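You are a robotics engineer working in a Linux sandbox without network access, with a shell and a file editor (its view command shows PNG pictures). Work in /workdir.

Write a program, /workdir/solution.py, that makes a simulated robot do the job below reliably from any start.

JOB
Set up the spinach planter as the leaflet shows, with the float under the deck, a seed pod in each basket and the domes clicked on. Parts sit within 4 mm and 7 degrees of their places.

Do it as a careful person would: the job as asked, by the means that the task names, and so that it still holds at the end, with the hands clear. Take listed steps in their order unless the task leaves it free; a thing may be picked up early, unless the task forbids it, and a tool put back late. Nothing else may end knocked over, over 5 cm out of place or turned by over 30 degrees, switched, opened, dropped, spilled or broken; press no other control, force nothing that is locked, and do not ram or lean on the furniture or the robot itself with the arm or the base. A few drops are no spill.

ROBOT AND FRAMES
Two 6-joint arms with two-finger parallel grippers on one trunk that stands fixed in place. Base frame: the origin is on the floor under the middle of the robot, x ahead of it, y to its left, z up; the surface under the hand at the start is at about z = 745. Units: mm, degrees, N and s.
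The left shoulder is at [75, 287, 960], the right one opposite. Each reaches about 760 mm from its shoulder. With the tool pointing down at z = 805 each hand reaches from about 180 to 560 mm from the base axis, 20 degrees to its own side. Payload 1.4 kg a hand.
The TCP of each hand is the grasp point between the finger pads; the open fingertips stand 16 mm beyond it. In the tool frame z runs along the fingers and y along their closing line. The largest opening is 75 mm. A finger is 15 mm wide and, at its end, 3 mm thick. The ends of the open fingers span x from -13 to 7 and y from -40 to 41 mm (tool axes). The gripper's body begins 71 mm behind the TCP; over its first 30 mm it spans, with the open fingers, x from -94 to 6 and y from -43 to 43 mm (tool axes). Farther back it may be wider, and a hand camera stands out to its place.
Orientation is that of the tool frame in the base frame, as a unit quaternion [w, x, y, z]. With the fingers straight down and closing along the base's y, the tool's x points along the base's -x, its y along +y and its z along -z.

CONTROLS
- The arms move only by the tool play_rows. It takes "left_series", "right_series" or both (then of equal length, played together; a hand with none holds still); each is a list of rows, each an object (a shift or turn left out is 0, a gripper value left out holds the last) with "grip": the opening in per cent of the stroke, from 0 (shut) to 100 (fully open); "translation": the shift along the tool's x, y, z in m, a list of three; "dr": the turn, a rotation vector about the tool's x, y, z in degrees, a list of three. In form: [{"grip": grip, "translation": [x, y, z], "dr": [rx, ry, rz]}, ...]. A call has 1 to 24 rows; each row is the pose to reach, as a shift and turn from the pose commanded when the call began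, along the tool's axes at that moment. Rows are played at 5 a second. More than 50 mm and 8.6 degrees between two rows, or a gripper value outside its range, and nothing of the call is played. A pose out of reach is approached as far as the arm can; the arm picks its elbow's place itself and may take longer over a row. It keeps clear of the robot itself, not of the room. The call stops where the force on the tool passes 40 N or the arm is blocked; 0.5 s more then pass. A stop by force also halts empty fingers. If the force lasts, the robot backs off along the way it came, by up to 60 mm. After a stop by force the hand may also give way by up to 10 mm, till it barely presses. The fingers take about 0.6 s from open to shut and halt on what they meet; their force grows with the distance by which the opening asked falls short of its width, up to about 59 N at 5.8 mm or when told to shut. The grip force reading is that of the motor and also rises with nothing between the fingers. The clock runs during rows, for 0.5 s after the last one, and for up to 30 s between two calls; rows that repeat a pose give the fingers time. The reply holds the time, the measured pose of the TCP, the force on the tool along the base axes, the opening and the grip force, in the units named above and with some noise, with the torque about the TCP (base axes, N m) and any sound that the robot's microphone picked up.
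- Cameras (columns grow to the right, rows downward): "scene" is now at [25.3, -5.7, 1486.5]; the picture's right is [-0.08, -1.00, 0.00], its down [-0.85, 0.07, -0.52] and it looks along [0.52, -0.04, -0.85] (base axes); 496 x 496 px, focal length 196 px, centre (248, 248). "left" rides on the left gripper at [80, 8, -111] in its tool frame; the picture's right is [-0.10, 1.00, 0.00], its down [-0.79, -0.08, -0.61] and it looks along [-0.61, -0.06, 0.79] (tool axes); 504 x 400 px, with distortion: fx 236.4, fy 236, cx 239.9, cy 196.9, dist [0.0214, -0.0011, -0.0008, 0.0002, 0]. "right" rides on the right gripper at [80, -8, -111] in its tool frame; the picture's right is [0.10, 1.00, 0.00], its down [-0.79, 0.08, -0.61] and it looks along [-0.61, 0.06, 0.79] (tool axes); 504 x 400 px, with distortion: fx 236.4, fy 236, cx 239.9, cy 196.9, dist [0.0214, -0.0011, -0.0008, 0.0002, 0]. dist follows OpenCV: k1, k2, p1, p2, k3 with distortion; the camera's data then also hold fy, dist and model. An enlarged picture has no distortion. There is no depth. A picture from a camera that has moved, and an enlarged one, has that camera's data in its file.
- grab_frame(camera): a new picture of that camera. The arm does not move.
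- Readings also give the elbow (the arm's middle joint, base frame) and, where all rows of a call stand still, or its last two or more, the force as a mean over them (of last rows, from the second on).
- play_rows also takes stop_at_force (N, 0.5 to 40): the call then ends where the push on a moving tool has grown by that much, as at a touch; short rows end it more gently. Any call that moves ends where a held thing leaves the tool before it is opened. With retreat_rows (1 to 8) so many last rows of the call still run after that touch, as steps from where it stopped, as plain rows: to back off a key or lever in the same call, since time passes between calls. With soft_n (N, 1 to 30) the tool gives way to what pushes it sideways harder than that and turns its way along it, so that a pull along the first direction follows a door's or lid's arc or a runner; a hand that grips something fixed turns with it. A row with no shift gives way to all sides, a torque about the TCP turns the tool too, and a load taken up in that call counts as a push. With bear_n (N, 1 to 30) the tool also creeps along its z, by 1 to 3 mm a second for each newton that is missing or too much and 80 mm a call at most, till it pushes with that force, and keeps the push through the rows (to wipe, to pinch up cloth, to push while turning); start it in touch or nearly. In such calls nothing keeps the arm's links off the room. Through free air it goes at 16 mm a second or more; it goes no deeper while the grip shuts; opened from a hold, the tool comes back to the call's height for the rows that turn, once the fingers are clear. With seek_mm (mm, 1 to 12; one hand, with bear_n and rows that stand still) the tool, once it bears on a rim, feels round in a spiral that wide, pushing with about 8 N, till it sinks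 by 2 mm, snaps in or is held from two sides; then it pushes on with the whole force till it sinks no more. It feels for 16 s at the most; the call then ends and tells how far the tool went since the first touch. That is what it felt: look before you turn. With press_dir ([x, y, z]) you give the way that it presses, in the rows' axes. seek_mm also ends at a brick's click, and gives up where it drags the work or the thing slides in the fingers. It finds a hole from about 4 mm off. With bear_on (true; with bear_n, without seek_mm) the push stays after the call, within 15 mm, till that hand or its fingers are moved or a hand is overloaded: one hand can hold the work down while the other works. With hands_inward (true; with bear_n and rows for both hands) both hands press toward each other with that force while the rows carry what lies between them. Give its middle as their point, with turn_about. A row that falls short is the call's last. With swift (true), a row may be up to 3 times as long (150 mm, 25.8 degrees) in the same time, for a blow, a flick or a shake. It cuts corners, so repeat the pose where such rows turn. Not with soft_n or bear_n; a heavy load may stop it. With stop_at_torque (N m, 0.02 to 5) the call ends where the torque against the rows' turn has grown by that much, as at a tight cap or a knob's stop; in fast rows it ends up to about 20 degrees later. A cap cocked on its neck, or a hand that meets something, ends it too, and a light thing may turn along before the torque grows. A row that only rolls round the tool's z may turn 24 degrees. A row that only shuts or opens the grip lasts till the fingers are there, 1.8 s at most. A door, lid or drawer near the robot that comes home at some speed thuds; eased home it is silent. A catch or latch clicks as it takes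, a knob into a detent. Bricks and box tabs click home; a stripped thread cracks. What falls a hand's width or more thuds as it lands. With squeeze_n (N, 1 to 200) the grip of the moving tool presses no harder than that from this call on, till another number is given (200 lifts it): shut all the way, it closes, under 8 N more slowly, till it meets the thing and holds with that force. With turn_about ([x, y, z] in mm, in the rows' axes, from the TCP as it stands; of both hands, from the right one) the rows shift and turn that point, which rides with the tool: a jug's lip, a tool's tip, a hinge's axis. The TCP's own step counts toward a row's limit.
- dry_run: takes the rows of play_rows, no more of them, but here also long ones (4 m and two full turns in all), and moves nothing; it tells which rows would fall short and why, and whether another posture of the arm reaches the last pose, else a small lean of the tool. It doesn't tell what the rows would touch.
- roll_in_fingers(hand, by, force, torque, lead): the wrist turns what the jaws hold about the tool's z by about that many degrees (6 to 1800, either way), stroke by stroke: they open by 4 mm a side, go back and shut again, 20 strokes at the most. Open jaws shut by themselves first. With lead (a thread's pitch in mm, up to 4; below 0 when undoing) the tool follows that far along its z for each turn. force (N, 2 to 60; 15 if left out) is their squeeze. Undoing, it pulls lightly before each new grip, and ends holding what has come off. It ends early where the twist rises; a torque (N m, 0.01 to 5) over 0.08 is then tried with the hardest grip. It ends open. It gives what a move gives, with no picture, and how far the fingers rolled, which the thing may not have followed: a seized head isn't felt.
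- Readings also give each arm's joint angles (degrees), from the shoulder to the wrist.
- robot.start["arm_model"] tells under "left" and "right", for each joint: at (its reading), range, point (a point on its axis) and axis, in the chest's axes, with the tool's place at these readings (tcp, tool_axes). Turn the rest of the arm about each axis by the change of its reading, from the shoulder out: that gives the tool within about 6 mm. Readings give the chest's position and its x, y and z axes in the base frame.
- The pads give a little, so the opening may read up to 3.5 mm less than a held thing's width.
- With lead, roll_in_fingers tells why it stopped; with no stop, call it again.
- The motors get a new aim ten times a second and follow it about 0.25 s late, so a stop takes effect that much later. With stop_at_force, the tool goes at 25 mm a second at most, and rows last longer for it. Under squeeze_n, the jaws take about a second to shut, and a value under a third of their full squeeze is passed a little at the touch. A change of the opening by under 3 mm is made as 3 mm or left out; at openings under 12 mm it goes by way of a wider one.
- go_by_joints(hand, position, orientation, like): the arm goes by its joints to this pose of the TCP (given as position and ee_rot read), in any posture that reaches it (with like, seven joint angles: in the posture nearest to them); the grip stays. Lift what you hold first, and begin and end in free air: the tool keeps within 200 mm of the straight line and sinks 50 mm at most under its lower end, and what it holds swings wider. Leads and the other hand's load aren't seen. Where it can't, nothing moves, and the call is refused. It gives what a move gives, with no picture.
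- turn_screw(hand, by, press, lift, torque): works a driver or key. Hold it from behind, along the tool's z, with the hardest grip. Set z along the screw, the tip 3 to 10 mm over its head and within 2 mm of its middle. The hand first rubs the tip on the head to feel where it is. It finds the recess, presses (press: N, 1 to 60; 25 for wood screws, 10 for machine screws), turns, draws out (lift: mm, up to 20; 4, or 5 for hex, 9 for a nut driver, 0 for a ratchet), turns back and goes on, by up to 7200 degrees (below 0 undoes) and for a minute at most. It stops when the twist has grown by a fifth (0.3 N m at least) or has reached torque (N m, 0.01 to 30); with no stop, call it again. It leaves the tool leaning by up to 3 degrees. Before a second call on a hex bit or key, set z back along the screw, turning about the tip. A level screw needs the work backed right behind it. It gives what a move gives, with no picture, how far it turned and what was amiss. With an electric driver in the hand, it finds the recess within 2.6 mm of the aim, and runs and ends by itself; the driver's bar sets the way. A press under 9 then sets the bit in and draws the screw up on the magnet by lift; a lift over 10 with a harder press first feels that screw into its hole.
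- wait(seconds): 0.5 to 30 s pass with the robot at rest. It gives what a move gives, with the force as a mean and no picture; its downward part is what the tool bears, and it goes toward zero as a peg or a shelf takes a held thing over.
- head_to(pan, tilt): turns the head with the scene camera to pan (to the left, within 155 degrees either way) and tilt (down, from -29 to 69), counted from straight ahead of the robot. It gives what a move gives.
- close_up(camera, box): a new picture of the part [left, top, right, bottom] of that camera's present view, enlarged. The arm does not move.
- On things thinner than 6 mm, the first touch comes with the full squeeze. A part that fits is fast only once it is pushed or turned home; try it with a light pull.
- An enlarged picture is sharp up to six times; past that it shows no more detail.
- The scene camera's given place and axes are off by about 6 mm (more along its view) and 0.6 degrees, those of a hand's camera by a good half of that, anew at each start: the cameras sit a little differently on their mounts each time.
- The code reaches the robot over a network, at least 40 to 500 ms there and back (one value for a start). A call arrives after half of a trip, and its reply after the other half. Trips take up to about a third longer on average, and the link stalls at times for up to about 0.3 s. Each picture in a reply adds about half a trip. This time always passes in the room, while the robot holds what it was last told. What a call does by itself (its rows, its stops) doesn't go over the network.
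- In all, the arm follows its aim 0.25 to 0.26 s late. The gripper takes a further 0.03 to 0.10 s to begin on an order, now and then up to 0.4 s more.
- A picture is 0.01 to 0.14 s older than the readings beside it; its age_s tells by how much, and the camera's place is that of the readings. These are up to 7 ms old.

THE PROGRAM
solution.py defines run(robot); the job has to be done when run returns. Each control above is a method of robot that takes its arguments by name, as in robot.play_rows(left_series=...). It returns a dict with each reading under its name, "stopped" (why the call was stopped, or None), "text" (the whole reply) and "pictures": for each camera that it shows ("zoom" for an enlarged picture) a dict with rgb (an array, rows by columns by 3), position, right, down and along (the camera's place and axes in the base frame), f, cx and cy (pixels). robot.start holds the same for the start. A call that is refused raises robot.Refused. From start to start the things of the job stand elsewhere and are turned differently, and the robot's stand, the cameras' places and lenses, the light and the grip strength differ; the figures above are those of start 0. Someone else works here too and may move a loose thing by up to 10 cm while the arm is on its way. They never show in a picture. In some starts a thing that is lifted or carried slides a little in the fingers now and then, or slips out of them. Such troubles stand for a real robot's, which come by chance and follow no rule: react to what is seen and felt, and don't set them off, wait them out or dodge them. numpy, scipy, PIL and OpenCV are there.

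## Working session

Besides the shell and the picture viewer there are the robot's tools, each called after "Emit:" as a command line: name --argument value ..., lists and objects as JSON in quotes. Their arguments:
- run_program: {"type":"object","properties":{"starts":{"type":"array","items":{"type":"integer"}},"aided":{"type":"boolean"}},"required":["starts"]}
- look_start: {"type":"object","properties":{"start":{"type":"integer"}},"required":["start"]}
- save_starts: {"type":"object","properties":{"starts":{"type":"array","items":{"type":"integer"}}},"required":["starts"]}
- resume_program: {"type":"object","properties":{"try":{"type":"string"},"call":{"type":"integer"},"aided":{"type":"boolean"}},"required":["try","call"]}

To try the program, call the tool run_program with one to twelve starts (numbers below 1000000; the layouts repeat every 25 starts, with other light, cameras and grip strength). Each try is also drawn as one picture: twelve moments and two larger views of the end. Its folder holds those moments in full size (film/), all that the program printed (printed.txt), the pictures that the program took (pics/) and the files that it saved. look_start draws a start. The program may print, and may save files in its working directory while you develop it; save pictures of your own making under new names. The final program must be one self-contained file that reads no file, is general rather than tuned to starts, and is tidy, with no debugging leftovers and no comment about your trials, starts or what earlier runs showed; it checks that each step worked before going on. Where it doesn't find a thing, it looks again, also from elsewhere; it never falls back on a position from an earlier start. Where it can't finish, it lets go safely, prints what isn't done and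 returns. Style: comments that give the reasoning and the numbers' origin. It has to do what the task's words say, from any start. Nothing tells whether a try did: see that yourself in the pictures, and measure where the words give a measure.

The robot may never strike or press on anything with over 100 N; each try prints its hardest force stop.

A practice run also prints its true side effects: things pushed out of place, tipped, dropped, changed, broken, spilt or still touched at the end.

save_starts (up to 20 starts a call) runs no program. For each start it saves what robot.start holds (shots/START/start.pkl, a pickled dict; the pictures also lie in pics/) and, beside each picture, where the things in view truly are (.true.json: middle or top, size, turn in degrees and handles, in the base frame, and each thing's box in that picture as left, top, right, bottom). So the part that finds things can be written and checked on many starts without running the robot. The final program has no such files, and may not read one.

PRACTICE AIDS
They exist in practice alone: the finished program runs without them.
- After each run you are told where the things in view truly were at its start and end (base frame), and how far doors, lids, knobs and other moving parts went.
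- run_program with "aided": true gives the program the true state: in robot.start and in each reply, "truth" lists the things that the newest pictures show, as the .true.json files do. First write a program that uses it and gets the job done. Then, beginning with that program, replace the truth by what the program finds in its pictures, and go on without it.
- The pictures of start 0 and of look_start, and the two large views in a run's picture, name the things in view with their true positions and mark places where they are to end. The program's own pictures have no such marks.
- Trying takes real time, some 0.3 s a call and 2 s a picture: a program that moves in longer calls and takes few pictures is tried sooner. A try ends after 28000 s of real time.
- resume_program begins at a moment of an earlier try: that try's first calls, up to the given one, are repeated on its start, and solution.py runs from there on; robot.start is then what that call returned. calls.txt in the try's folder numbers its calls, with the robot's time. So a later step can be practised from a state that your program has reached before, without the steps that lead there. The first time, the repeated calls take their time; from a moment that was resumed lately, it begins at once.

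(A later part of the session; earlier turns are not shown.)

```bash
cd /workdir && cat src/40_arm.py dev/harness.py dev/exp_seek.py
```

```text
# ---------------------------------------------------------------------------
# One arm: where its hand truly is, and how to bring it somewhere
# ---------------------------------------------------------------------------
FRICTION = vec(0.30, 0.65, 0.50, 0.38, 0.45, 0.42)  # degrees by which each joint stops short of its aim
BACKLASH = 0.15  # degrees by which the arm trails the base motor; gravity takes up the other joints' play
LEAD = FRICTION + vec(BACKLASH, 0, 0, 0, 0, 0)
STIFFNESS = np.radians(vec(80, 80, 80, 10, 10, 10))  # N m per degree between aim and angle, from force readings
# Rough link masses (frame, centre, kg); they only give the shape of the sag, whose size is fitted.
MASSES = ((1, (0, 0, 132), 1.47), (2, (-50, 0, 125), 1.0), (3, (0, 0, 40), 0.47), (4, (0, 0, 20), 0.4),
          (5, (5, 0, 70), 0.7))
# The errors that are fitted at each start, as (usual value, spread): six joint offsets, the base's
# shift and tilt, the camera's shift and tilt on its mount, and the give of joints 2 to 5 per N m.
ERRORS = np.array([(0, 0.8), (0.6, 0.6), (0, 0.6), (0, 3), (0, 2), (0, 3),
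                   (0, 15), (0, 12), (3, 5), (0, 0.3), (-0.7, 0.3), (0, 0.6),
                   (0, 4), (0, 4), (0, 4), (0, 0.35), (0, 0.35), (0, 0.35),
                   (0.03, 0.015), (0.005, 0.015), (0.3, 0.15), (0.5, 0.3)])
UNMODELLED = np.diag(vec(0.4, 0.4, 0.4, 0.05, 0.05, 0.05) ** 2)  # what that model leaves, mm and degrees
# The links as rows of balls: (frame, from, to, radius).
LINKS = ((1, (0, 0, 150), (0, 0, 264), 50), (2, (-60, 0, 30), (-60, 0, 245), 42), (3, (0, 0, 37), (0, 0, 74), 40))


class Trouble(Exception):
    """A step did not work; the message says what was seen or felt."""


def jacobian(hand, q):
    """Tool shift (mm) and turn (rad) per radian of each joint, and gravity's torque on each (N m)."""
    frames = links(hand, q)
    axes = np.array([f[:3, k] for f, k in zip(frames, (2, 1, 1, 1, 0, 2))])
    origins = np.array([f[:3, 3] for f in frames[:6]])
    torque = np.zeros(6)
    for k, centre, mass in MASSES:
        arm = apply(frames[k], centre) - origins[:k + 1]
        torque[:k + 1] += 9.81e-3 * mass * (axes[:k + 1, 1] * arm[:, 0] - axes[:k + 1, 0] * arm[:, 1])
    return np.vstack([np.cross(axes, frames[6][:3, 3] - origins).T, axes.T]), torque


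def take(robot, camera, whole, points, margin):
    """A camera's whole picture, or an enlarged one of the part that shows these points."""
    if points is None:
        return View(robot.grab_frame(camera=camera)["pictures"][camera])
    pixels = np.clip(whole.project(points), 0, whole.size)
    low, high = pixels.min(0) - margin, pixels.max(0) + margin
    size = whole.size * np.clip(((high - low) / whole.size).max(), 1 / 6, 0.98)  # sharp up to six times
    low = np.clip((low + high - size) / 2, 0, whole.size - size)
    reply = robot.close_up(camera=camera, box=[int(v) for v in np.r_[low, low + size]])
    return View(reply["pictures"]["zoom"])


class Arm:
    def __init__(self, robot, hand):
        self.robot, self.hand = robot, hand
        self.whole = View(robot.start["pictures"][hand])
        self.mount = inv(tool_of(robot.start, hand)) @ self.whole.given
        self.forget()
        self.held, self.held_doubt = None, None             # a Thing and its covariance, in the tool frame
        self.clicks = 0                                     # how many were heard while this arm moved
        self.q = inverse(hand, tool_of(robot.start, hand))  # the motors' angles, as read
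        self.aim, self.aim_known = self.q.copy(), True      # and as last commanded
        self.load = np.zeros(6)                             # the share of the aim that bears a force
        self.base_angle = self.q[0]                         # the arm's side of the base joint's play
        self.read(robot.start)

    # -- the true pose ------------------------------------------------------
    def forget(self):
        self.errors, self.covariance, self.sightings = ERRORS[:, 0].copy(), np.diag(ERRORS[:, 1] ** 2), []

    def footing(self, errors):
        base = pose(BASE[self.hand])
        return nudged(base, errors[6:12]) @ inv(base)

    @staticmethod
    def sag(errors, torque):
        return np.r_[0, errors[18:22], 0] * torque + vec(0, 0, 0, 0.09, 0.09, 0) * np.tanh(torque / 0.05)

    def model(self, q, errors=None, torque=None):
        e = self.errors if errors is None else errors
        torque = jacobian(self.hand, q)[1] if torque is None else torque
        return self.footing(e) @ forward(self.hand, q + e[:6] + self.sag(e, torque))

    def camera(self, q, errors=None, torque=None):
        e = self.errors if errors is None else errors
        return self.model(q, e, torque) @ nudged(self.mount, e[12:18])

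    @property
    def angles(self):
        return np.r_[self.base_angle, self.q[1:]]

    @property
    def tool(self):
        return self.model(self.angles)

    def roughly(self, T):
        """The joint angles for one tool pose or many, but for the sag of about half a degree."""
        return inverse(self.hand, inv(self.footing(self.errors)) @ T) - self.errors[:6]

    def solve(self, T):
        """The joint angles that truly bring the tool to T."""
        q = self.roughly(T)
        if slack(q) < 0:
            raise Trouble(f"the {self.hand} hand cannot reach {T[:3, 3].round()}")
        return q - self.sag(self.errors, jacobian(self.hand, q)[1])

    def read(self, reply):
        self.reply, self.opening = reply, reply[self.hand + "_gripper_width"]
        self.clicks += any(word in str(reply.get("heard")) for word in ("snap", "click"))
        self.moved_to(tool_of(reply, self.hand))

    def moved_to(self, T):
        q = inverse(self.hand, T)
        self.q = self.q if np.isnan(q).any() else q
        self.base_angle = float(np.clip(self.base_angle, self.q[0] - BACKLASH, self.q[0] + BACKLASH))

    def frames(self, q):
        return self.footing(self.errors) @ np.array(links(self.hand, q + self.errors[:6]))

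    def link_balls(self, q):
        frames = self.frames(q)
        return np.vstack([balls_at(frames[k], np.linspace((*a, r), (*b, r), 5)) for k, a, b, r in LINKS])

    def balls(self, q, opening, loaded=True):
        """The room that the arm, its hand and what it holds take up at these joint angles."""
        tool = self.frames(q)[6]
        held = [balls_at(tool @ self.held.pose, self.held.shape.balls)] if loaded and self.held else []
        return np.vstack([self.link_balls(q), balls_at(tool, hand_balls(round(opening)))] + held)

    def solids(self):
        """The arm and its hand as solids."""
        frames, hand = self.frames(self.angles), hand_solids(self.opening) + HAND_BACK
        solids = [box((a[0] - r, a[0] + r), (-r, r), (a[2] - r, b[2] + r)).at(frames[k]) for k, a, b, r in LINKS]
        return solids + [solid.at(self.tool) for solid in hand]

    def burden(self):
        return placed(self.held.shape, self.tool @ self.held.pose) if self.held else []

    # -- the hand camera and the calibration --------------------------------
    def look(self, points=None, margin=25):
        """A picture from the hand camera; enlarged round the given base-frame points, if any."""
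        self.whole.pose = self.camera(self.angles)
        view = take(self.robot, self.hand, self.whole, points, margin)
        self.moved_to(view.given @ inv(self.mount))
        view.pose, view.angles = self.camera(self.angles), self.angles
        view.fingers = [s.at(self.tool) for s in hand_solids(self.opening)]
        return view

    def learn(self, view, fit, truth):
        """Refit the arm's errors, given that a thing that stands at `truth` appeared at fit.pose."""
        weight = fit.seen @ np.linalg.inv(np.eye(6) + UNMODELLED @ fit.seen)
        self.sightings.append((view.angles, view.pose, fit.pose, truth, weight))
        for _ in range(2):
            H = np.diag(ERRORS[:, 1] ** -2.0)
            g = H @ (ERRORS[:, 0] - self.errors)
            for q, assumed, seen, true, weight in self.sightings:
                J, expected = self.sensitivity(q, assumed, true)
                miss = gap(expected, seen)
                weight = weight / (1 + miss @ weight @ miss / 400 * (len(self.sightings) > 4))
                H, g = H + J.T @ weight @ J, g + J.T @ weight @ miss
            self.covariance = np.linalg.inv(H)
            self.errors = self.errors + self.covariance @ g

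    def sensitivity(self, q, assumed, true):
        """How a thing's apparent pose changes with each error, and that apparent pose."""
        torque = jacobian(self.hand, q)[1]
        appears = [assumed @ inv(self.camera(q, self.errors + d, torque)) @ true
                   for d in np.vstack([np.zeros(len(ERRORS)), 0.01 * np.eye(len(ERRORS))])]
        return np.column_stack([gap(appears[0], T) for T in appears[1:]]) / 0.01, appears[0]

    def doubt(self, q, T):
        """The covariance of the apparent pose of a thing at T, seen from joint angles q."""
        J = self.sensitivity(q, self.camera(q), T)[0]
        return J @ self.covariance @ J.T + UNMODELLED

    # -- moving -------------------------------------------------------------
    def play(self, aims, grip=None):
        """Play joint aims as rows, five a second; a step that is too long for one row gets several."""
        rows = [self.aim]
        for q in aims:
            step = gap(forward(self.hand, rows[-1]), forward(self.hand, q))
            rows += list(np.linspace(rows[-1], q, 2 + int(max(norm(step[:3]) / 47, norm(step[3:]) / 8)))[1:])
        for first in range(1, len(rows), 24):
            start, series, motor = inv(forward(self.hand, self.aim)), [], self.q[0]
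            for self.aim in rows[first:first + 24]:
                D = start @ forward(self.hand, self.aim)
                series.append({"translation": (D[:3, 3] / 1000).tolist(), "dr": rotvec(D).tolist()})
                if grip is not None:
                    series[-1]["grip"] = float(np.clip(grip / 0.75, 0, 100))
                motor = np.clip(motor, self.aim[0] - FRICTION[0], self.aim[0] + FRICTION[0])
                self.base_angle = np.clip(self.base_angle, motor - BACKLASH, motor + BACKLASH)
            self.send(series)

    def send(self, series, **options):
        try:
            self.read(self.robot.play_rows(**{self.hand + "_series": series}, **options))
            stopped = self.reply["stopped"]
        except self.robot.Refused as refusal:
            stopped = str(refusal)
        if self.held and self.opening < min(g.width for g in self.held.shape.grasps) / 2 or "left the tool" in str(stopped):
            self.held, stopped = None, "the part slipped out of the fingers"
        if stopped:
            self.aim, self.aim_known, self.load = self.q.copy(), False, np.zeros(6)
            raise Trouble(f"{self.hand} arm: {stopped}")

    def take_aim(self):
        """Rows count from the commanded pose, which a stop leaves unknown; an absolute move sets it anew."""
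        T = forward(self.hand, self.q)
        x, y, z, w = Rotation.from_matrix(T[:3, :3]).as_quat().tolist()
        self.aim, self.aim_known, self.load = self.q.copy(), True, np.zeros(6)
        try:
            self.read(self.robot.go_by_joints(hand=self.hand, position=T[:3, 3].tolist(), orientation=[w, x, y, z],
                                              like=self.reply[self.hand + "_joint angles"]))
        except self.robot.Refused:
            self.aim_known = False

    def leverage(self, q, point):
        """The shift (mm) and turn (degrees) of a point in the tool frame, per degree of each joint."""
        J = jacobian(self.hand, q)[0]
        return np.vstack([np.radians(J[:3] + np.cross(J[3:].T, forward(self.hand, q)[:3, :3] @ point).T), J[3:]])

    def bearing(self, q, push):
        """What the soft joints' aim needs on top, to carry the load or to push down with the fingertips."""
        point, weight = (self.held.middle, 9.81 * self.held.shape.mass) if self.held else (TIP, 0)
        return np.degrees(self.leverage(q, point)[2]) / 1000 * (weight - push) / STIFFNESS

    def follow(self, path, grip=None, push=0.0, rest=1, extra=0.0):
        """Bring the joints along a path, each aimed ahead of its motion by what friction costs it."""
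        aims, at, way = [], self.angles, np.clip((self.aim - self.load - self.angles) / LEAD, -1, 1)
        for q, force in zip(path, np.broadcast_to(push, len(path))):
            moving = abs(q - at) > 0.1
            way, at = np.where(moving, np.sign(q - at), way), np.where(moving, q, at)
            self.load = self.bearing(q, force)
            aims.append(at + way * (LEAD + extra * moving) + self.load)
        self.play(aims + aims[-1:] * rest, grip)

    def paced(self, corners, speed):
        """Rows along straight lines in joint space, easing in and out; speed in mm a row."""
        corners = np.array(corners)
        fine = np.vstack([np.linspace(a, b, 2 + int(abs(b - a).max() / 8)) for a, b in zip(corners, corners[1:])])
        tools = np.array([forward(self.hand, q)[:3, 3] for q in fine])
        # A row may turn by 8.6 degrees and shift by 50 mm, so a degree counts as 6 mm.
        steps = np.maximum(np.linalg.norm(np.diff(tools, axis=0), axis=1), 6 * abs(np.diff(fine, axis=0)).max(1))
        length = np.r_[0, np.cumsum(steps)]
        n = int(length[-1] / speed) + 2
        rate = np.minimum(1.0, np.minimum(np.arange(n) + 1, n - np.arange(n)) / 2)
        at = np.cumsum(rate) / rate.sum() * length[-1]
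        return list(np.column_stack([np.interp(at, length, fine[:, j]) for j in range(6)]))

    def straight(self, A, B, speed):
        """The joint path that takes the tool straight from A to B, slowing down at the end."""
        step = gap(A, B)
        n = int(max(norm(step[:3]), 3 * norm(step[3:])) / speed) + 1
        return [self.solve(nudged(A, step * s)) for s in np.r_[np.arange(1, n), n - 0.4, n] / n]

    def glide(self, *poses, speed=12.0, **options):
        poses = (self.tool,) + poses
        self.follow(sum((self.straight(A, B, speed) for A, B in zip(poses, poses[1:])), []), **options)

    def settle(self, T, point, tolerance, tries=6):
        """Nudge joints till a point of the tool frame is where T has it, within six tolerances.

        A joint sticks till it jumps by a quarter of a degree, and lands to 0.17 degrees. So as few
        as will do are moved, and one that has stuck is aimed farther ahead the next time.
        """
        extra = np.zeros(6)
        for _ in range(tries):
            miss = gap(self.tool @ pose(point), T @ pose(point)) / tolerance
            if norm(miss) < 1:
                return
            J, options, before = self.leverage(self.q, point) / tolerance[:, None], [], self.angles
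            for joints in (list(c) for n in range(1, 7) for c in combinations(range(6), n)):
                step = np.zeros(6)
                step[joints] = np.linalg.solve(J[:, joints].T @ J[:, joints] + 0.05 * np.eye(len(joints)), J[:, joints].T @ miss)
                step = np.sign(step) * np.maximum(abs(step), 0.25)
                options.append((norm(miss - J @ step) ** 2 + (0.17 * norm(J[:, joints])) ** 2, step))
            step = min(options, key=lambda option: option[0])[1]
            self.follow([before + step], rest=0, extra=extra)
            extra = np.where((step != 0) & (abs(self.angles - before) < 0.08), extra + 0.15, 0.0)
            note("settle", miss * tolerance, step, self.angles - before)  # dev

    def grip(self, *openings, **options):
        """Move the fingers. The aims first go back to where the joints are, or these would creep meanwhile."""
        self.load = self.bearing(self.q, 0)
        self.play([self.q + self.load])
        for _ in range(3):
            self.send([{"grip": float(np.clip(opening / 0.75, 0, 100))} for opening in openings], **options)
            openings, force = openings[-1:], self.reply[self.hand + "_gripper_force"]
            note("fingers", openings, self.opening, force)  # dev
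            if abs(self.opening - openings[0]) < 2 or force > 0.5 * min(options.get("squeeze_n", 40), 40):
                return

# ---- development only: log every call for replay ----
import pickle as _pk, traceback as _tb, time as _time
np.set_printoptions(precision=1, suppress=True, linewidth=220, legacy='1.25')
_NAMES = {'net basket': 'basket', 'spinach seed pod': 'pod', 'grow dome': 'dome', 'water float': 'float', 'lamp post': 'post',
          'planter deck': 'deck', 'grow light bar': 'light bar', 'planter tank': 'tank'}
_D = {}
_SH = {s.name: s for s in (DECK, BAR, BASKET, POD, DOME, FLOAT, POST)}
def _pack(r):
    r = dict(r)
    r['pictures'] = {c: dict(p, rgb=cv2.imencode('.png', p['rgb'], [cv2.IMWRITE_PNG_COMPRESSION, 1])[1]) for c, p in r.get('pictures', {}).items()}
    return r
class _Logged:
    def __init__(s, robot):
        s._r = robot; s.start = robot.start; s.Refused = robot.Refused
        if _STATE: s.start = dict(robot.start, pictures={h: robot.grab_frame(camera=h)['pictures'][h] for h in HANDS})
        s._f = open('log.pkl', 'wb'); _pk.dump(('start', {}, _pack(robot.start)), s._f); s.n = 0; s.truth = robot.start.get('truth'); s.last = None
    def __getattr__(s, name):
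        f = getattr(s._r, name)
        def call(**k):
            s.n += 1
            try: r = f(**k)
            except s.Refused as e:
                _pk.dump((name, k, {'refused': str(e)}), s._f); s._f.flush(); note('REFUSED', name, e); raise
            _pk.dump((name, k, _pack(r)), s._f); s._f.flush()
            s.truth = r.get('truth', s.truth)
            if r.get('heard') or r.get('stopped'): note('HEARD', r.get('heard'), r.get('stopped'))
            for a in _D['job'].arms.values() if s.truth and 'M' in _D else ():
                if a.held and name == 'play_rows':
                    q = inverse(a.hand, tool_of(r, a.hand)); T = a.model(q); t, c = _nearest(a.held.shape, T @ a.held.pose)
                    if t:
                        now = np.r_[apply(inv(T) @ _D['M'], t['centre'])]
                        if s.last is not None and s.last[0] is a and s.last[2] == s.n - 1 and norm(now - s.last[1]) > 4.5: note('SLIDE', a.held.shape.name, now - s.last[1], t['centre'], t['tilt'])
                        s.last = a, now, s.n
                elif a.held and s.last: s.last = s.last[0], s.last[1], s.n
            return r
        return call
def note(*a):
    _D['out'].write('[%d] %s\n' % (_D['R'].n, ' '.join(str(x) for x in a).replace('array', ''))); _D['out'].flush()
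def keep(tag, view, shape, T, arm=None):
    sc = _D.get('scene')
    _pk.dump(dict(n=_D['R'].n, tag=tag, pose=view.pose, shape=shape.name, T=T, tool=arm and arm.tool, opening=arm and arm.opening, M=_D.get('M'),
                  blockers=[(s.points, s.planes) for s in view.blockers], fingers=[(s.points, s.planes) for s in view.fingers], tank=sc and sc.tank, board=sc and hasattr(sc, 'board') and sc.board.pose,
                  held=arm and arm.held and arm.held.pose, doubt=arm and arm.held_doubt, fitted=sc and [(t.shape.name, t.pose) for t in sc.fitted]), _D['keep']); _D['keep'].flush()
def _truths(name):
    return [t for t in _D['R'].truth or [] if _NAMES.get(t['name'], t['name']) == name or name in t['name']]
def dev_frame(sc):
    _D['scene'] = sc
    d = _truths('deck')
    if d: _D['true_tank'] = pose(vec(d[0]['centre'][0] - 100, d[0]['centre'][1], 757)); _D['M'] = sc.tank @ inv(_D['true_tank'])
def _nearest(shape, T):
    c = apply(T, (0, 0, {TANK: 35}.get(shape) or shape.height / 2))
    ts = _truths(shape.name)
    if not ts or 'M' not in _D: return None, c
    return min(ts, key=lambda t: norm(apply(_D['M'], t['centre']) - c)), c
def off_truth(shape, T):
    t, c = _nearest(shape, T)
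    head = '%s@%s t%.0f' % (shape.name, c.round(), angle(T[:3, 2], Z))
    return head if t is None else head + ' ERR %s t%s' % (c - apply(_D['M'], t['centre']), t.get('tilt'))
def in_tank(shape, T):
    t, c = _nearest(shape, T)
    return None if t is None else (apply(inv(_D['scene'].tank) @ _D['M'], t['centre']), t.get('tilt'), t.get('yaw'))
def dev_seated(shape, T):
    t, c = _nearest(shape, T)
    if t is None: return True
    d = c - apply(_D['M'], t['centre'])
    return norm(d[:2]) < 4 and abs(d[2]) < (4 if shape is not BAR else 12) and t['tilt'] < 7
def dev_after(job, k, seat): pass
def dev_fill(job, seat):
    try: job.fill(seat)
    except Trouble as e:
        print('GAVE UP', e)
        if seat.shape in (DECK, BAR, FLOAT) or job.carrier(): raise
        job.scene.accept(Thing(seat.shape, seat.pose))
_STATE = _STATES = None
_ONLY = None
def dev_skip(job, k, seat):
    if _STATE and k < _D['k']: return True
    if _ONLY and not _ONLY(job, k, seat): return True
    sc = job.scene; th = lambda t: (t.shape.name, t.pose)
    st = dict(k=k, n0=_D.get('n0', 0), n=_D['R'].n + _D.get('n0', 0), tank=sc.tank, loose=[th(t) for t in sc.loose], fitted=[th(t) for t in sc.fitted], holder=sc.holder.pose, board=sc.board.pose,
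              clutter=[s.points for s in sc.clutter], M=_D.get('M'), true_tank=_D.get('true_tank'), correction=sc.head.correction, wanted=[s.name for s in sc.wanted],
              last_seen={s.name: T for s, T in sc.last_seen.items()},
              arms={h: {n: getattr(a, n) for n in ('errors', 'covariance', 'aim', 'load', 'base_angle', 'mount', 'q')} for h, a in job.arms.items()})
    _pk.dump(st, open('state%02d.pkl' % k, 'wb'))
    note('=====', k, seat.shape.name, 'cpu', round(_time.process_time()))
def dev_start(job):
    _D['job'] = job
    if not _STATE: return False
    import base64
    st = _pk.loads(base64.b64decode(_STATE)); S = _SH
    sc = job.scene = Scene.__new__(Scene)
    _D.update(scene=sc, k=st['k'], n0=st['n'], true_tank=st['true_tank'])
    if st['M'] is not None: _D['M'] = st['M']
    sc.tank = st['tank']; sc.loose = [Thing(S[n], T) for n, T in st['loose']]; sc.fitted = [Thing(S[n], T) for n, T in st['fitted']]
    sc.holder = Thing(HOLDER, st['holder']); sc.clutter = [Solid(p) for p in st['clutter']]
    sc.wanted = [S[n] for n in st['wanted']]; sc.last_seen = {S[n]: T for n, T in st['last_seen'].items()}
    sc.board = Board.__new__(Board); sc.board.pose = st['board']
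    sc.board.solids = [box((0, 2000), (-2000, 2000), (0, BENCH_Z)), box(*zip(-BOARD_HALF, BOARD_HALF), (-20, 0)).at(sc.board.pose)]
    sc.head = Head.__new__(Head); sc.head.robot = job.robot; sc.head.correction = st['correction']
    sc.head.whole = View(job.robot.grab_frame(camera='scene')['pictures']['scene']); sc.head.whole.pose = st['correction'] @ sc.head.whole.given
    for h, a in job.arms.items(): a.__dict__.update(st['arms'][h])
    return True
_run = run
def run(robot):
    import builtins
    global _STATE
    if _STATES: _STATE = _STATES[min(_STATES, key=lambda c: abs(c - robot.start['clock']))]
    _D.update(out=open('out.txt', 'w'), keep=open('keep.pkl', 'wb'), R=_Logged(robot)); lines = []
    def _print(*a):
        lines.append(' '.join(str(x) for x in a)); note('PRINT', lines[-1])
    globals()['print'] = _print
    try: _run(_D['R'])
    except Exception: _print(_tb.format_exc()[-500:])
    builtins.print('\n'.join(lines)[-600:])
def _seek(job, arm, **opt):
    down = arm.tool[:3, :3].T @ -Z
    try: arm.send([{}] * 3, press_dir=down.tolist(), **opt)
    except Trouble as e: note('EXP trouble', str(e)[40:120])
def _true(shape, T):
    t, c = _nearest(shape, T); return (t['centre'], t['tilt'], t['yaw']) if t else None
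def _wiggle(job, arm, T, radius):
    a = np.radians(np.arange(0, 721, 40)); r = radius * np.minimum(1, np.minimum(np.arange(len(a)) + 1, np.arange(len(a))[::-1]) / 3)
    arm.follow([arm.solve(job.tool_for(arm, shifted(T, (q * np.cos(b), q * np.sin(b), 0)))) for q, b in zip(r, a)])
def _trials(job, seat, offs, how):
    sc = job.scene
    job.check(); sc.survey(); arm = job.pick(seat)
    for off in offs:
        job.orient(arm, seat); job.travel(arm, job.lookout(arm, seat)); job.glance_at_held(arm)
        if seat.shape is DECK: job.oversee(arm)
        else: note('EXP   moved', round(sc.find_tank(sc.tank_view()) if 0 else 0, 1))
        job.orient(arm, seat)
        job.travel(arm, arm.solve(job.tool_for(arm, shifted(seat.gates[0], HOVER * Z))), margin=8)
        arm.glide(job.tool_for(arm, seat.gates[0]), speed=8)
        if len(seat.gates) > 1:
            arm.settle(job.tool_for(arm, seat.gates[0]), arm.held.pose[:3, 3], vec(1, 1, 2, .6, 1, .3 if seat.shape is DECK else 5), 3)
        gate = shifted(seat.gates[-1], (*off, 0)); goal = shifted(seat.pose, (*off, 0))
        arm.glide(job.tool_for(arm, gate), speed=6)
        arm.settle(job.tool_for(arm, gate), arm.held.pose[:3, 3], vec(1, 1, 2, .6, 1, .3 if seat.shape is DECK else 5), 3)
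        rel = lambda: gap(sc.tank @ seat.pose, arm.tool @ arm.held.pose)[:3]
        tr = lambda: _true(seat.shape, arm.tool @ arm.held.pose)
        a = rel(); low = {DECK: 3, DOME: 0, POST: 45}[seat.shape]
        arm.glide(job.tool_for(arm, shifted(goal, low * Z)), speed=6)
        note('EXP', off, 'gate', a, 'down', rel(), tr())
        if how == 'seek': _seek(job, arm, bear_n=4, seek_mm=5); note('EXP   sought', rel(), tr()); arm.take_aim()
        else:
            _wiggle(job, arm, shifted(goal, low * Z), how); note('EXP   wiggled', rel(), tr())
            arm.glide(job.tool_for(arm, shifted(goal, (low - 3) * Z)), speed=6); note('EXP   pushed', rel(), tr(), _true(DECK if seat.shape is not DECK else FLOAT, sc.tank))
        if off is not offs[-1]: arm.glide(shifted(arm.tool, (25 if seat.shape is not DECK else 50) * Z), speed=6)
    return arm
def dev_fill(job, seat):
    offs = [(0, 0), (3, 0), (-3, 0), (0, 3), (0, -3), (2.5, 2.5), (-2.5, -2.5)]
    if seat.shape is DECK:
        DECK.grasps = DECK.grasps_within; globals()['grasps_of'] = lambda s: s.grasps
        arm = _trials(job, seat, offs, 4); job.let_go(arm, 45); job.check(seat); raise SystemError
    arm = _trials(job, seat, offs, 4); job.let_go(arm, 60); job.check(seat)
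    job.scene.fitted.append(Thing(DOME, seat.pose))
    T = pose((0, -SOCKET_Y, POST_Z)); seat = Seat(POST, T, [shifted(T, 55 * Z)], 1.5, (2,))
    arm = _trials(job, seat, offs[:5], 'seek'); raise SystemError
```

```bash
cd /workdir && cat src/50_scene.py; cat dev/kept.py dev/ev.sh dev/seg.sh resume.sh build.sh; ls runs
```

```text
# ---------------------------------------------------------------------------
# Finding things in pictures
# ---------------------------------------------------------------------------
WORK_LOW, WORK_HIGH = vec(130, -760), vec(800, 760)  # the part of the bench that the hands can reach


def corners(low, high):
    return box(*zip(low, high)).points


def level(T, z):
    return pose((T[0, 3], T[1, 3], z), turn(Z * heading(T[:3, 0])))


def disc(diameter):
    return cv2.getStructuringElement(cv2.MORPH_ELLIPSE, (2 * int(diameter / 2) + 1,) * 2)


def top_view(view, T, low, high, mm):
    """The picture as if seen square on to the x-y plane of T; rows run along x, columns along y."""
    x, y = np.meshgrid(np.arange(low[0], high[0], mm), np.arange(low[1], high[1], mm), indexing="ij")
    return view.colours(view.project(apply(T, np.stack([x, y, 0 * x], -1))))


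def find_long_part(view, shape, height, feet, yaws):
    """The best fit of a long, level part anywhere on the bench, by the edges of its face at `height`.

    feet lists the levels on which it may stand.
    """
    mm, found = 2.0, []
    rows = shape.outline(vec(0, 0, 2000))
    rows = rows[abs(rows[:, 2] - height) < 6]
    plain = copy(view)
    plain.smooth = np.where(view.silhouette(view.blockers)[..., None], np.median(view.smooth, (0, 1)), view.smooth)
    for foot in feet:
        image, layers = logs(top_view(plain, pose((foot + height) * Z), WORK_LOW, WORK_HIGH, mm)), []
        for tone in np.unique(rows[:, 9:12], axis=0):
            layer = cv2.GaussianBlur(image @ tone.astype(np.float32), (0, 0), 1.0)
            layers.append((rows[(rows[:, 9:12] == tone).all(1)], np.tanh(np.maximum(layer - np.median(layer), 0) / 0.6)))
        for yaw in yaws:
            R, score = turn(Z * yaw), 0
            half = (abs(rows[:, :3] @ R.T).max(0)[:2] / mm).astype(int) + 4
            for some, layer in layers:
                mask = np.zeros(2 * half + 1, np.float32)
                for side in (-1, 1):
                    at = np.round((some[:, :3] - side * 3.2 * some[:, 6:9]) @ R.T / mm).astype(int)[:, :2] + half
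                    np.add.at(mask, tuple(at.T), side / len(rows))
                score = score + cv2.matchTemplate(layer.astype(np.float32), mask, cv2.TM_CCORR)
            best = np.unravel_index(score.argmax(), score.shape)
            found.append((score.max(), pose(np.r_[WORK_LOW + (best + half) * mm, foot], R)))
    found.sort(key=lambda f: -f[0])
    fits = [Fit(view, shape, T, spread((20, 20, 8), (tilt, tilt, 4)), reaches=(8, 6, 4, 2.5, 2))
            for _, T in found[:3] for tilt in (0.6, 8)]
    return max(fits, key=lambda f: f.count * (1 + f.weakest))


def find_holder(view, tank):
    """The best fit of the holder with its posts, anywhere on the board."""
    kit, found = Group([(HOLDER, np.eye(4))] + [(POST, T) for T in HOLDER.holes]), []
    shifts = np.array([(x, y, 0) for x in range(-200, 200, 3) for y in range(-51, 51, 3)], float)
    for y in range(-400, 401, 100):
        T = tank @ pose((90, y, 0))
        score = scan(view, kit, T, shifts)
        found.append(Fit(view, kit, shifted(T, shifts[score.argmax()]), spread((5, 5, 1), (0.3, 0.3, 2))))
    return max(found, key=lambda f: f.count)


class Board:
    """The board under the tank, whose edges show as thin dark lines, and the bench round it."""

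    def __init__(self, views, tank):
        low, high, across, along = vec(-200, -520), vec(250, 520), 0, 0
        for view in views:
            grey = logs(top_view(view, tank, low, high, 1.0)).mean(-1)
            dark = cv2.GaussianBlur(grey, (0, 0), 3.0) - grey
            across = np.maximum(across, np.median(dark[150:430], 0))
            along = np.maximum(along, np.percentile(np.diff(grey[:, 160:880], axis=0), 25, axis=1))
        width = int(2 * BOARD_HALF[1])
        y = low[1] + (across[:-width] + across[width:]).argmax() + BOARD_HALF[1]
        # The front edge is the last step up from the shaded front face before the tank's own.
        x = low[0] + 100 + along[100:150].argmax() + BOARD_HALF[0]
        self.pose = tank @ pose((x, y, 0))
        self.solids = [box((0, 2000), (-2000, 2000), (0, BENCH_Z)),
                       box(*zip(-BOARD_HALF, BOARD_HALF), (-20, 0)).at(self.pose)]

    def inside(self, points):
        """How far points lie within the board's outline."""
        return (BOARD_HALF - abs(apply(inv(self.pose), points)[..., :2])).min(-1)

    def rests(self, shape, R, view, pixel):
        """The poses of a part with axes R and its middle at a pixel: on the board, on the bench, or
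        tipped over the edge between. The edge is known to about 4 mm. Each comes with its tilt's doubt."""
        high, low = (standing(shape, R, view, pixel, z) for z in (BOARD_Z, BENCH_Z))
        skin = apply(low, shape.skin)
        foot, middle = skin[skin[:, 2] < BENCH_Z + 4], apply(standing(shape, R, view, pixel, BENCH_Z + 5), shape.middle)
        poses = [(high, 1.0)] * bool(self.inside(apply(high, shape.middle)) > -4)
        poses += [(low, 1.0)] * bool(self.inside(skin[skin[:, 2] < BOARD_Z]).max() < 4)
        local = apply(inv(self.pose), middle)[:2]
        k = (BOARD_HALF - abs(local)).argmin()
        outward = self.pose[:3, k] * np.sign(local[k])
        span = np.ptp(foot @ outward)
        if span > 30 and -span / 2 - 4 < self.inside(middle) < 4:
            tip = turn(np.cross(Z, outward) * np.degrees(np.arcsin((BOARD_Z - BENCH_Z) / (0.88 * span))))
            poses.append((standing(shape, tip @ R, view, pixel, BENCH_Z), 4.0))
        return poses or [(low, 3.0)]


def standing(shape, R, view, pixel, ground):
    """The pose of a round part with axes R that touches the ground and has its middle at a pixel."""
    height = -((shape.skin - shape.middle) @ R[2]).min()
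    return pose(view.on_plane(pixel, ground + height) - R @ shape.middle, R)


def find_rim(view, T):
    """A dome looks much the same either way up, but for its bright rim when that faces the eye.

    Returns T moved to where such a ring shows, and how plainly it does (-1 to 1; 0 if it faces away).
    """
    if angle(view.eye - T[:3, 3], -T[:3, 2]) > 68:
        return T, 0.0
    shifts = np.array(list(product(np.arange(-8, 8.1, 0.7), np.arange(-8, 8.1, 0.7), [0])))
    inside, on, outside = (logs(view.colours(view.project(apply(T, circle((0, 0, 0), r, ANY)[:, :3]) + shifts[:, None]))) @ RIM
                           for r in (18.8, 21.2, 23.6))
    ridge = np.tanh((on - np.maximum(inside, outside)) / 0.05).mean(1)
    return shifted(T, shifts[ridge.argmax()] * (ridge.max() > 0.2)), float(ridge.max())


# How each round part can come to rest: the angles of its axis from the vertical.
POSTURES = {BASKET: (0, 180, 75), POD: (0, 180, 84), DOME: (0, 180, 90), FLOAT: (0, 99), POST: (0, 90)}


class Search:
    """The loose round parts that a view shows on the wood.

    Each pixel's colour, compared with the wood round it, speaks for or against each kind of part.
    Silhouettes in every posture are matched to that; the best are then fitted to the edges.
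    """

    def __init__(self, view, board, known):
        self.view, self.board = view, board
        pixels = np.stack(np.meshgrid(np.arange(view.size[0]), np.arange(view.size[1])), -1)
        self.ground = view.on_plane(pixels, BOARD_Z)
        down = view.ray(pixels)[..., 2] < -0.2
        self.mm = view.scale(view.on_plane(view.size * (0.5, 0.4), BOARD_Z + 20))  # pixels per mm
        covered = cv2.dilate(view.silhouette(known + view.fingers), disc(5 * self.mm)) > 0
        rgb = logs(view.smooth)
        features = np.stack([rgb[..., 1], rgb[..., 0] - rgb[..., 1], rgb[..., 1] - rgb[..., 2]], -1)
        wood = down & ~covered & (features[..., 1] > 0.18) & (features[..., 2] > 0.08)
        usual = np.median(features[wood], 0) if wood.any() else vec(4.7, 0.35, 0.4)
        off = features - usual
        wood &= (abs(off[..., 1]) < 0.17) & ((off[..., 0] > -0.2) | (off[..., 2] > -0.1))
        weight = wood.astype(np.float32) + 1e-3
        blur = (int(70 * self.mm) | 1,) * 2
        local = cv2.blur(np.float32(off * wood[..., None]), blur) / cv2.blur(weight, blur)[..., None]
        bright, red, yellow = np.moveaxis(off - local, -1, 0)
        # Against the wood, in log units: pods and baskets are 0.3 to 0.9 darker and 0.25 less yellow
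        # (shadows keep their yellow), domes and white are 0.25 less red, the float's rod 0.7 more.
        dark = np.minimum((-yellow - 0.09) / 0.08, (-bright - 0.12) / 0.15)
        pale = np.minimum((-red - 0.13) / 0.06, (bright + 0.35) / 0.15)
        rod, white = (red - 0.25) / 0.12, np.minimum(pale, bright / 0.1 + 0.5)
        # The evidence for each of a shape's solids; blobs in the last one start the search.
        self.evidence = {BASKET: [dark, dark], POD: [np.minimum(dark, (red + 0.26) / 0.05)], DOME: [pale], POST: [pale],
                         FLOAT: [np.maximum(white, -0.4), rod]}
        self.evidence = {shape: np.float32(np.clip(e, -1, 1)) for shape, e in self.evidence.items()}
        self.other = ~wood & ~covered & down
        # The bench ends 60 mm before the board, and the floor beyond it is dark too.
        self.open = np.ones_like(covered)
        self.close(covered | ~down | (self.ground[..., 0] < board.pose[0, 3] - BOARD_HALF[0] - 50))

    def close(self, pixels):
        """Leave out pixels that are hidden or explained; they count a little against any part."""
        self.open &= ~pixels
        for layers in self.evidence.values():
            layers[:, pixels] = -0.2

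    def all(self, shapes):
        """Every part in view as (shape, pose, quality), the plainest first."""
        found = []
        for kinds, size in (((FLOAT,), 3), ((BASKET, POD), 15), ((DOME,), 24), ((POST,), 8)):
            if set(kinds) & set(shapes):
                seeds = cv2.blur(self.evidence[kinds[0]][-1], (int(size * self.mm) | 1,) * 2)
                seeds *= ((self.ground[..., :2] > WORK_LOW) & (self.ground[..., :2] < WORK_HIGH)).all(-1)
                for _ in range(14):
                    _, top, _, seed = cv2.minMaxLoc(seeds * self.open)
                    if top < 0.45:
                        break
                    best = self.explain(kinds, vec(*seed))
                    cv2.circle(seeds, seed, int(20 * self.mm), 0, -1)
                    if best and best[2] > 0.5:
                        found.append(best)
                        self.close(cv2.dilate(self.view.silhouette(placed(*best[:2])), disc(3 * self.mm)) > 0)
        return found

    def explain(self, shapes, seed):
        """The shape, pose and quality that best account for the blob at this pixel."""
        matches = []
        for shape in shapes:
            for tilt in POSTURES[shape]:
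                yaws = range(0, 360, 12 if shape.height < 90 else 6) if tilt % 180 else (0,)
                tried = [self.match(shape, turn(Z * yaw) @ turn(Y * tilt), seed) for yaw in yaws]
                tried.sort(key=lambda m: -m[0])
                matches += tried[:1] + [m for m in tried if m[2][:, 2] @ tried[0][2][:, 2] < 0][:1]
        most = max(m[0] for m in matches)
        fits = [self.refine(shape, *rest) for gain, shape, R, pixel in matches if gain > max(0.55 * most, 0)
                for rest in self.board.rests(shape, R, self.view, pixel)]
        return max(fits, key=lambda f: f[2], default=None)

    def match(self, shape, R, seed):
        """How much evidence a silhouette can cover near the seed, and the pixel of its middle then."""
        T = standing(shape, R, self.view, seed, (BOARD_Z + BENCH_Z) / 2)
        pixels = self.view.project(apply(T, shape.skin[::5]))
        corner = np.floor(pixels.min(0)) - 3
        size = np.minimum(np.ceil(pixels.max(0)) + 4 - corner, 400)
        masks = np.float32(self.masks(shape, T, size, corner))
        reach = int(min(0.75 * shape.height * self.view.scale(apply(T, shape.middle)), 150))
        gain = sum(cv2.matchTemplate(self.cut(evidence, corner - reach, size + 2 * reach), mask, cv2.TM_CCORR)
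                   for evidence, mask in zip(self.evidence[shape], masks))
        # The silhouette has to cover the seed.
        covers = self.cut(masks.sum(0)[::-1, ::-1], corner + size - 1 - seed - reach, gain.shape[::-1], 0.0)
        _, top, _, at = cv2.minMaxLoc(np.where(covers > 0, gain, -1e9))
        return top, shape, R, seed + at - reach

    def masks(self, shape, T, *window):
        """The pixels of each of a shape's solids; the last one counts where they overlap."""
        masks = [self.view.silhouette([solid], *window) for solid in placed(shape, T)]
        return [mask > masks[-1] for mask in masks[:-1]] + [masks[-1] > 0]

    def cut(self, image, corner, size, outside=-0.2):
        """A window of an image; what lies outside the picture counts a little against."""
        move = np.float32([[1, 0, -corner[0]], [0, 1, -corner[1]]])
        return cv2.warpAffine(image, move, tuple(int(v) for v in size), flags=cv2.INTER_NEAREST, borderValue=outside)

    def refine(self, shape, T, tilt):
        """Fit the edges, with the part resting on the ground; the quality is 1 for a perfect match."""
        view = self.view
        T, ridge = find_rim(view, T) if shape is DOME else (T, 0)
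        pivot, tilt = pose(apply(T, shape.middle), turn(Z * heading(T[:3, 2]))), tilt + 5 * (ridge > 0.2)
        fit = Fit(view, shape, T, spread_about(pivot, T, (8, 8, 1 + tilt / 3), (tilt, tilt, 12)), reaches=(6, 4, 3, 2))
        T = fit.pose
        masks = self.masks(shape, T)
        mask = np.uint8(sum(masks))
        rim = (cv2.dilate(mask, disc(8 * self.mm)) > cv2.dilate(mask, disc(2 * self.mm))) & self.open
        inside = (mask > 0) & self.open
        if inside.sum() < 0.5 * mask.sum() or not rim.any() or not view.within(view.project(apply(T, shape.middle)), 12 * self.mm + 4):
            return shape, T, 0.0
        layers = self.evidence[shape]
        agreement = (sum(e[m & inside].sum() for e, m in zip(layers, masks)) / inside.sum() + 1) / 2
        agreement -= (layers[:, rim].max(0) > 0).mean()
        usual = 0.04 * (T[2, 2] > 0.9) - 0.04 * (shape is DOME and abs(T[2, 2]) < 0.5)  # most parts stand upright
        return shape, T, float(fit.support + agreement) / 2 + usual + 0.3 * ridge - 0.005 * min(fit.surprise, 20)

    def clutter(self):
        """Solids for what is wider than any part, such as the leaflet; they are left out of the search."""
        other = cv2.morphologyEx(np.uint8(self.other & self.open), cv2.MORPH_CLOSE, disc(7 * self.mm))
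        wide = cv2.dilate(cv2.erode(other, disc(78 * self.mm)), disc(110 * self.mm)) & other
        count, labels = cv2.connectedComponents(wide)
        solids = []
        for patch in (labels == i for i in range(1, count)):
            points = np.minimum(self.ground[patch][:, :2], WORK_HIGH + 400)
            outline = cv2.approxPolyDP(cv2.convexHull(np.float32(points)), 4, True)[:, 0]
            if patch.sum() > (60 * self.mm) ** 2 and len(outline) > 2 and np.median(self.evidence[BASKET][0][patch]) < 0:
                # A patch that stretches far away from the camera is something upright.
                top = 350 if np.ptp(points[:, 0]) > 260 else 40
                solids.append(Solid([(x, y, BENCH_Z + z) for x, y in outline for z in (0, top)]))
                self.close(patch)
        return solids


class Head:
    """The scene camera. It stays put, and the tank fixes its true pose."""

    def __init__(self, robot):
        self.robot, self.correction = robot, np.eye(4)
        robot.head_to(pan=0, tilt=58)
        robot.wait(seconds=0.5)
        self.whole = View(robot.grab_frame(camera="scene")["pictures"]["scene"])

    def look(self, points, margin=4):
        view = take(self.robot, "scene", self.whole, points, margin)
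        view.pose = self.correction @ view.given
        return view

    def anchor(self, seen, truth):
        self.correction = truth @ inv(seen) @ self.correction
        self.whole.pose = self.correction @ self.whole.given
exec(open('/workdir/dev/base.py').read())
SHAPES={s.name:s for s in (TANK,DECK,BAR,HOLDER,BASKET,POD,DOME,FLOAT,POST)}
NAMES={'net basket':'basket','spinach seed pod':'pod','grow dome':'dome','water float':'float','lamp post':'post','planter deck':'deck','grow light bar':'light bar'}
def kept(run,tags=None,shapes=None):
    L=load(run,False); K=[]
    with open(find(run).replace('log.pkl','keep.pkl'),'rb') as f:
        while True:
            try: k=pickle.load(f)
            except Exception: break
            if (tags and k['tag'] not in tags) or (shapes and k['shape'] not in shapes): continue
            n=k['n']
            while not L[n][2].get('pictures'): n-=1
            p=dict(list(L[n][2]['pictures'].values())[0]); p['rgb']=cv2.imdecode(p['rgb'],1)
            v=k['v']=View(p); v.pose=k['pose']; v.blockers=[Solid(*b) for b in k['blockers']]; k['shape']=SHAPES[k['shape']]; k['truth']=L[n][2].get('truth'); k['run']=run
            if k['tool'] is not None: v.fingers=[s.at(k['tool']) for s in hand_solids(k['opening'])]
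            K.append(k)
    return K
def true_centre(k,T=None):
    sh=k['shape']; T=k['T'] if T is None else T
    c=apply(T,(0,0,{TANK:35,DECK:8,BAR:19}.get(sh) or sh.height/2)); ts=[t for t in k['truth'] or [] if NAMES.get(t['name'])==sh.name]
    if not ts: return c*np.nan,np.nan
    t=min(ts,key=lambda t:norm(apply(k['M'],t['centre'])-c)); return c-apply(k['M'],t['centre']),t['tilt']
def tile(k,T=None,size=300,mm=110,mark=True):
    v=k['v']; T=k['T'] if T is None else T; c=apply(T,k['shape'].middle); s=size/(mm*v.scale(c))
    im=draw(v,[(k['shape'],T)] if mark else [],s); at=(v.project(c)+.5)*s
    im=cv2.getRectSubPix(im,(size,size),tuple(float(round(x)) for x in np.clip(at,0,v.size*s))); cv2.putText(im,'%s %d'%(k['tag'],k['n']),(2,12),0,0.45,(255,255,0)); return im
#!/bin/bash
# ev.sh RUN [pattern] [width]: events of a run, repeats folded
f=$(ls -d /workdir/runs/$1*/ | head -1)out.txt
grep -E "${2:-PRINT|HEARD|SLIDE|MOVED|=====}" $f | grep -E '^\[' | sed -e 's/; trying again//' -e 's/ cpu [0-9]*//' -e 's/===== /#/' -e 's/  */ /g' -e 's/\[ /[/g' -e 's/PRINT //' -e 's/HEARD //' | cut -c1-${3:-130} | awk '{k=$0; sub(/^\[[0-9]+\] /,"",k); if(k!=p) printf "%s | ", $0; p=k} END{print ""}'
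#!/bin/bash
# seg.sh RUN FROM TO [exclude] [width]
f=$(ls -d /workdir/runs/$1*/ | head -1)out.txt
awk -F'[][]' -v a=$2 -v b=$3 '$2>=a && $2<=b' $f | grep -v -E "settle|fingers|hole|trace|route${4:+|$4}" | sed -e 's/  */ /g' -e 's/\[ /[/g' -e 's/-0\. /0 /g' -e 's/\. / /g' -e 's/\.\]/]/g' -e 's/ slid .*\] \([a-z ]*@\)/ \1/' | cut -c1-${5:-150}
#!/bin/bash
# resume.sh "RUN:K RUN:K" [extra.py] -> dev build that goes on from those checkpoints; prints the call numbers
cd /workdir
cat src/*.py dev/harness.py $2 > solution.py
python3 - <<P
import pickle,base64,sys
sys.path.insert(0,'dev'); from logs import load
S={}
for a in "$1".split():
    run,k=a.split(':'); b=open('runs/%s/state%02d.pkl'%(run,int(k)),'rb').read(); st=pickle.loads(b); n=st['n']
    L=load(run,False); m=n-st.get('n0',0); clock=[r['clock'] for _,_,r in L[:m+1] if 'clock' in r][-1]
    print(run,'call',n,'clock',clock); S[clock]=base64.b64encode(b)
open('solution.py','a').write('\n_STATES = %r\n'%S)
P
python3 -m py_compile solution.py
#!/bin/bash
# build.sh exp.py  -> dev build with an experiment's run(); build.sh dev -> full program with log; build.sh final
cd /workdir
case $1 in
 final) cat src/*.py | grep -v '# dev$' > solution.py;;
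 dev) cat src/*.py dev/harness.py > solution.py;;
 *) cat src/*.py dev/harness.py "$@" > solution.py;;
esac
python3 -m py_compile solution.py && wc -l solution.py; date
002_start1
003_start1
004_start1
005_start1
005_start5
006_start1
006_start5
007_start10
008_start5
008_start7
009_start106
009_start134
009_start161
009_start27
009_start53
009_start79
010_start0
011_start0
012_start0
012_start10
013_start0
013_start10
013_start3
013_start9
014_start0
014_start9
015_start0
015_start2
015_start3
015_start4
015_start5
015_start7
016_start3
017_start0
018_start3
019_start0
```

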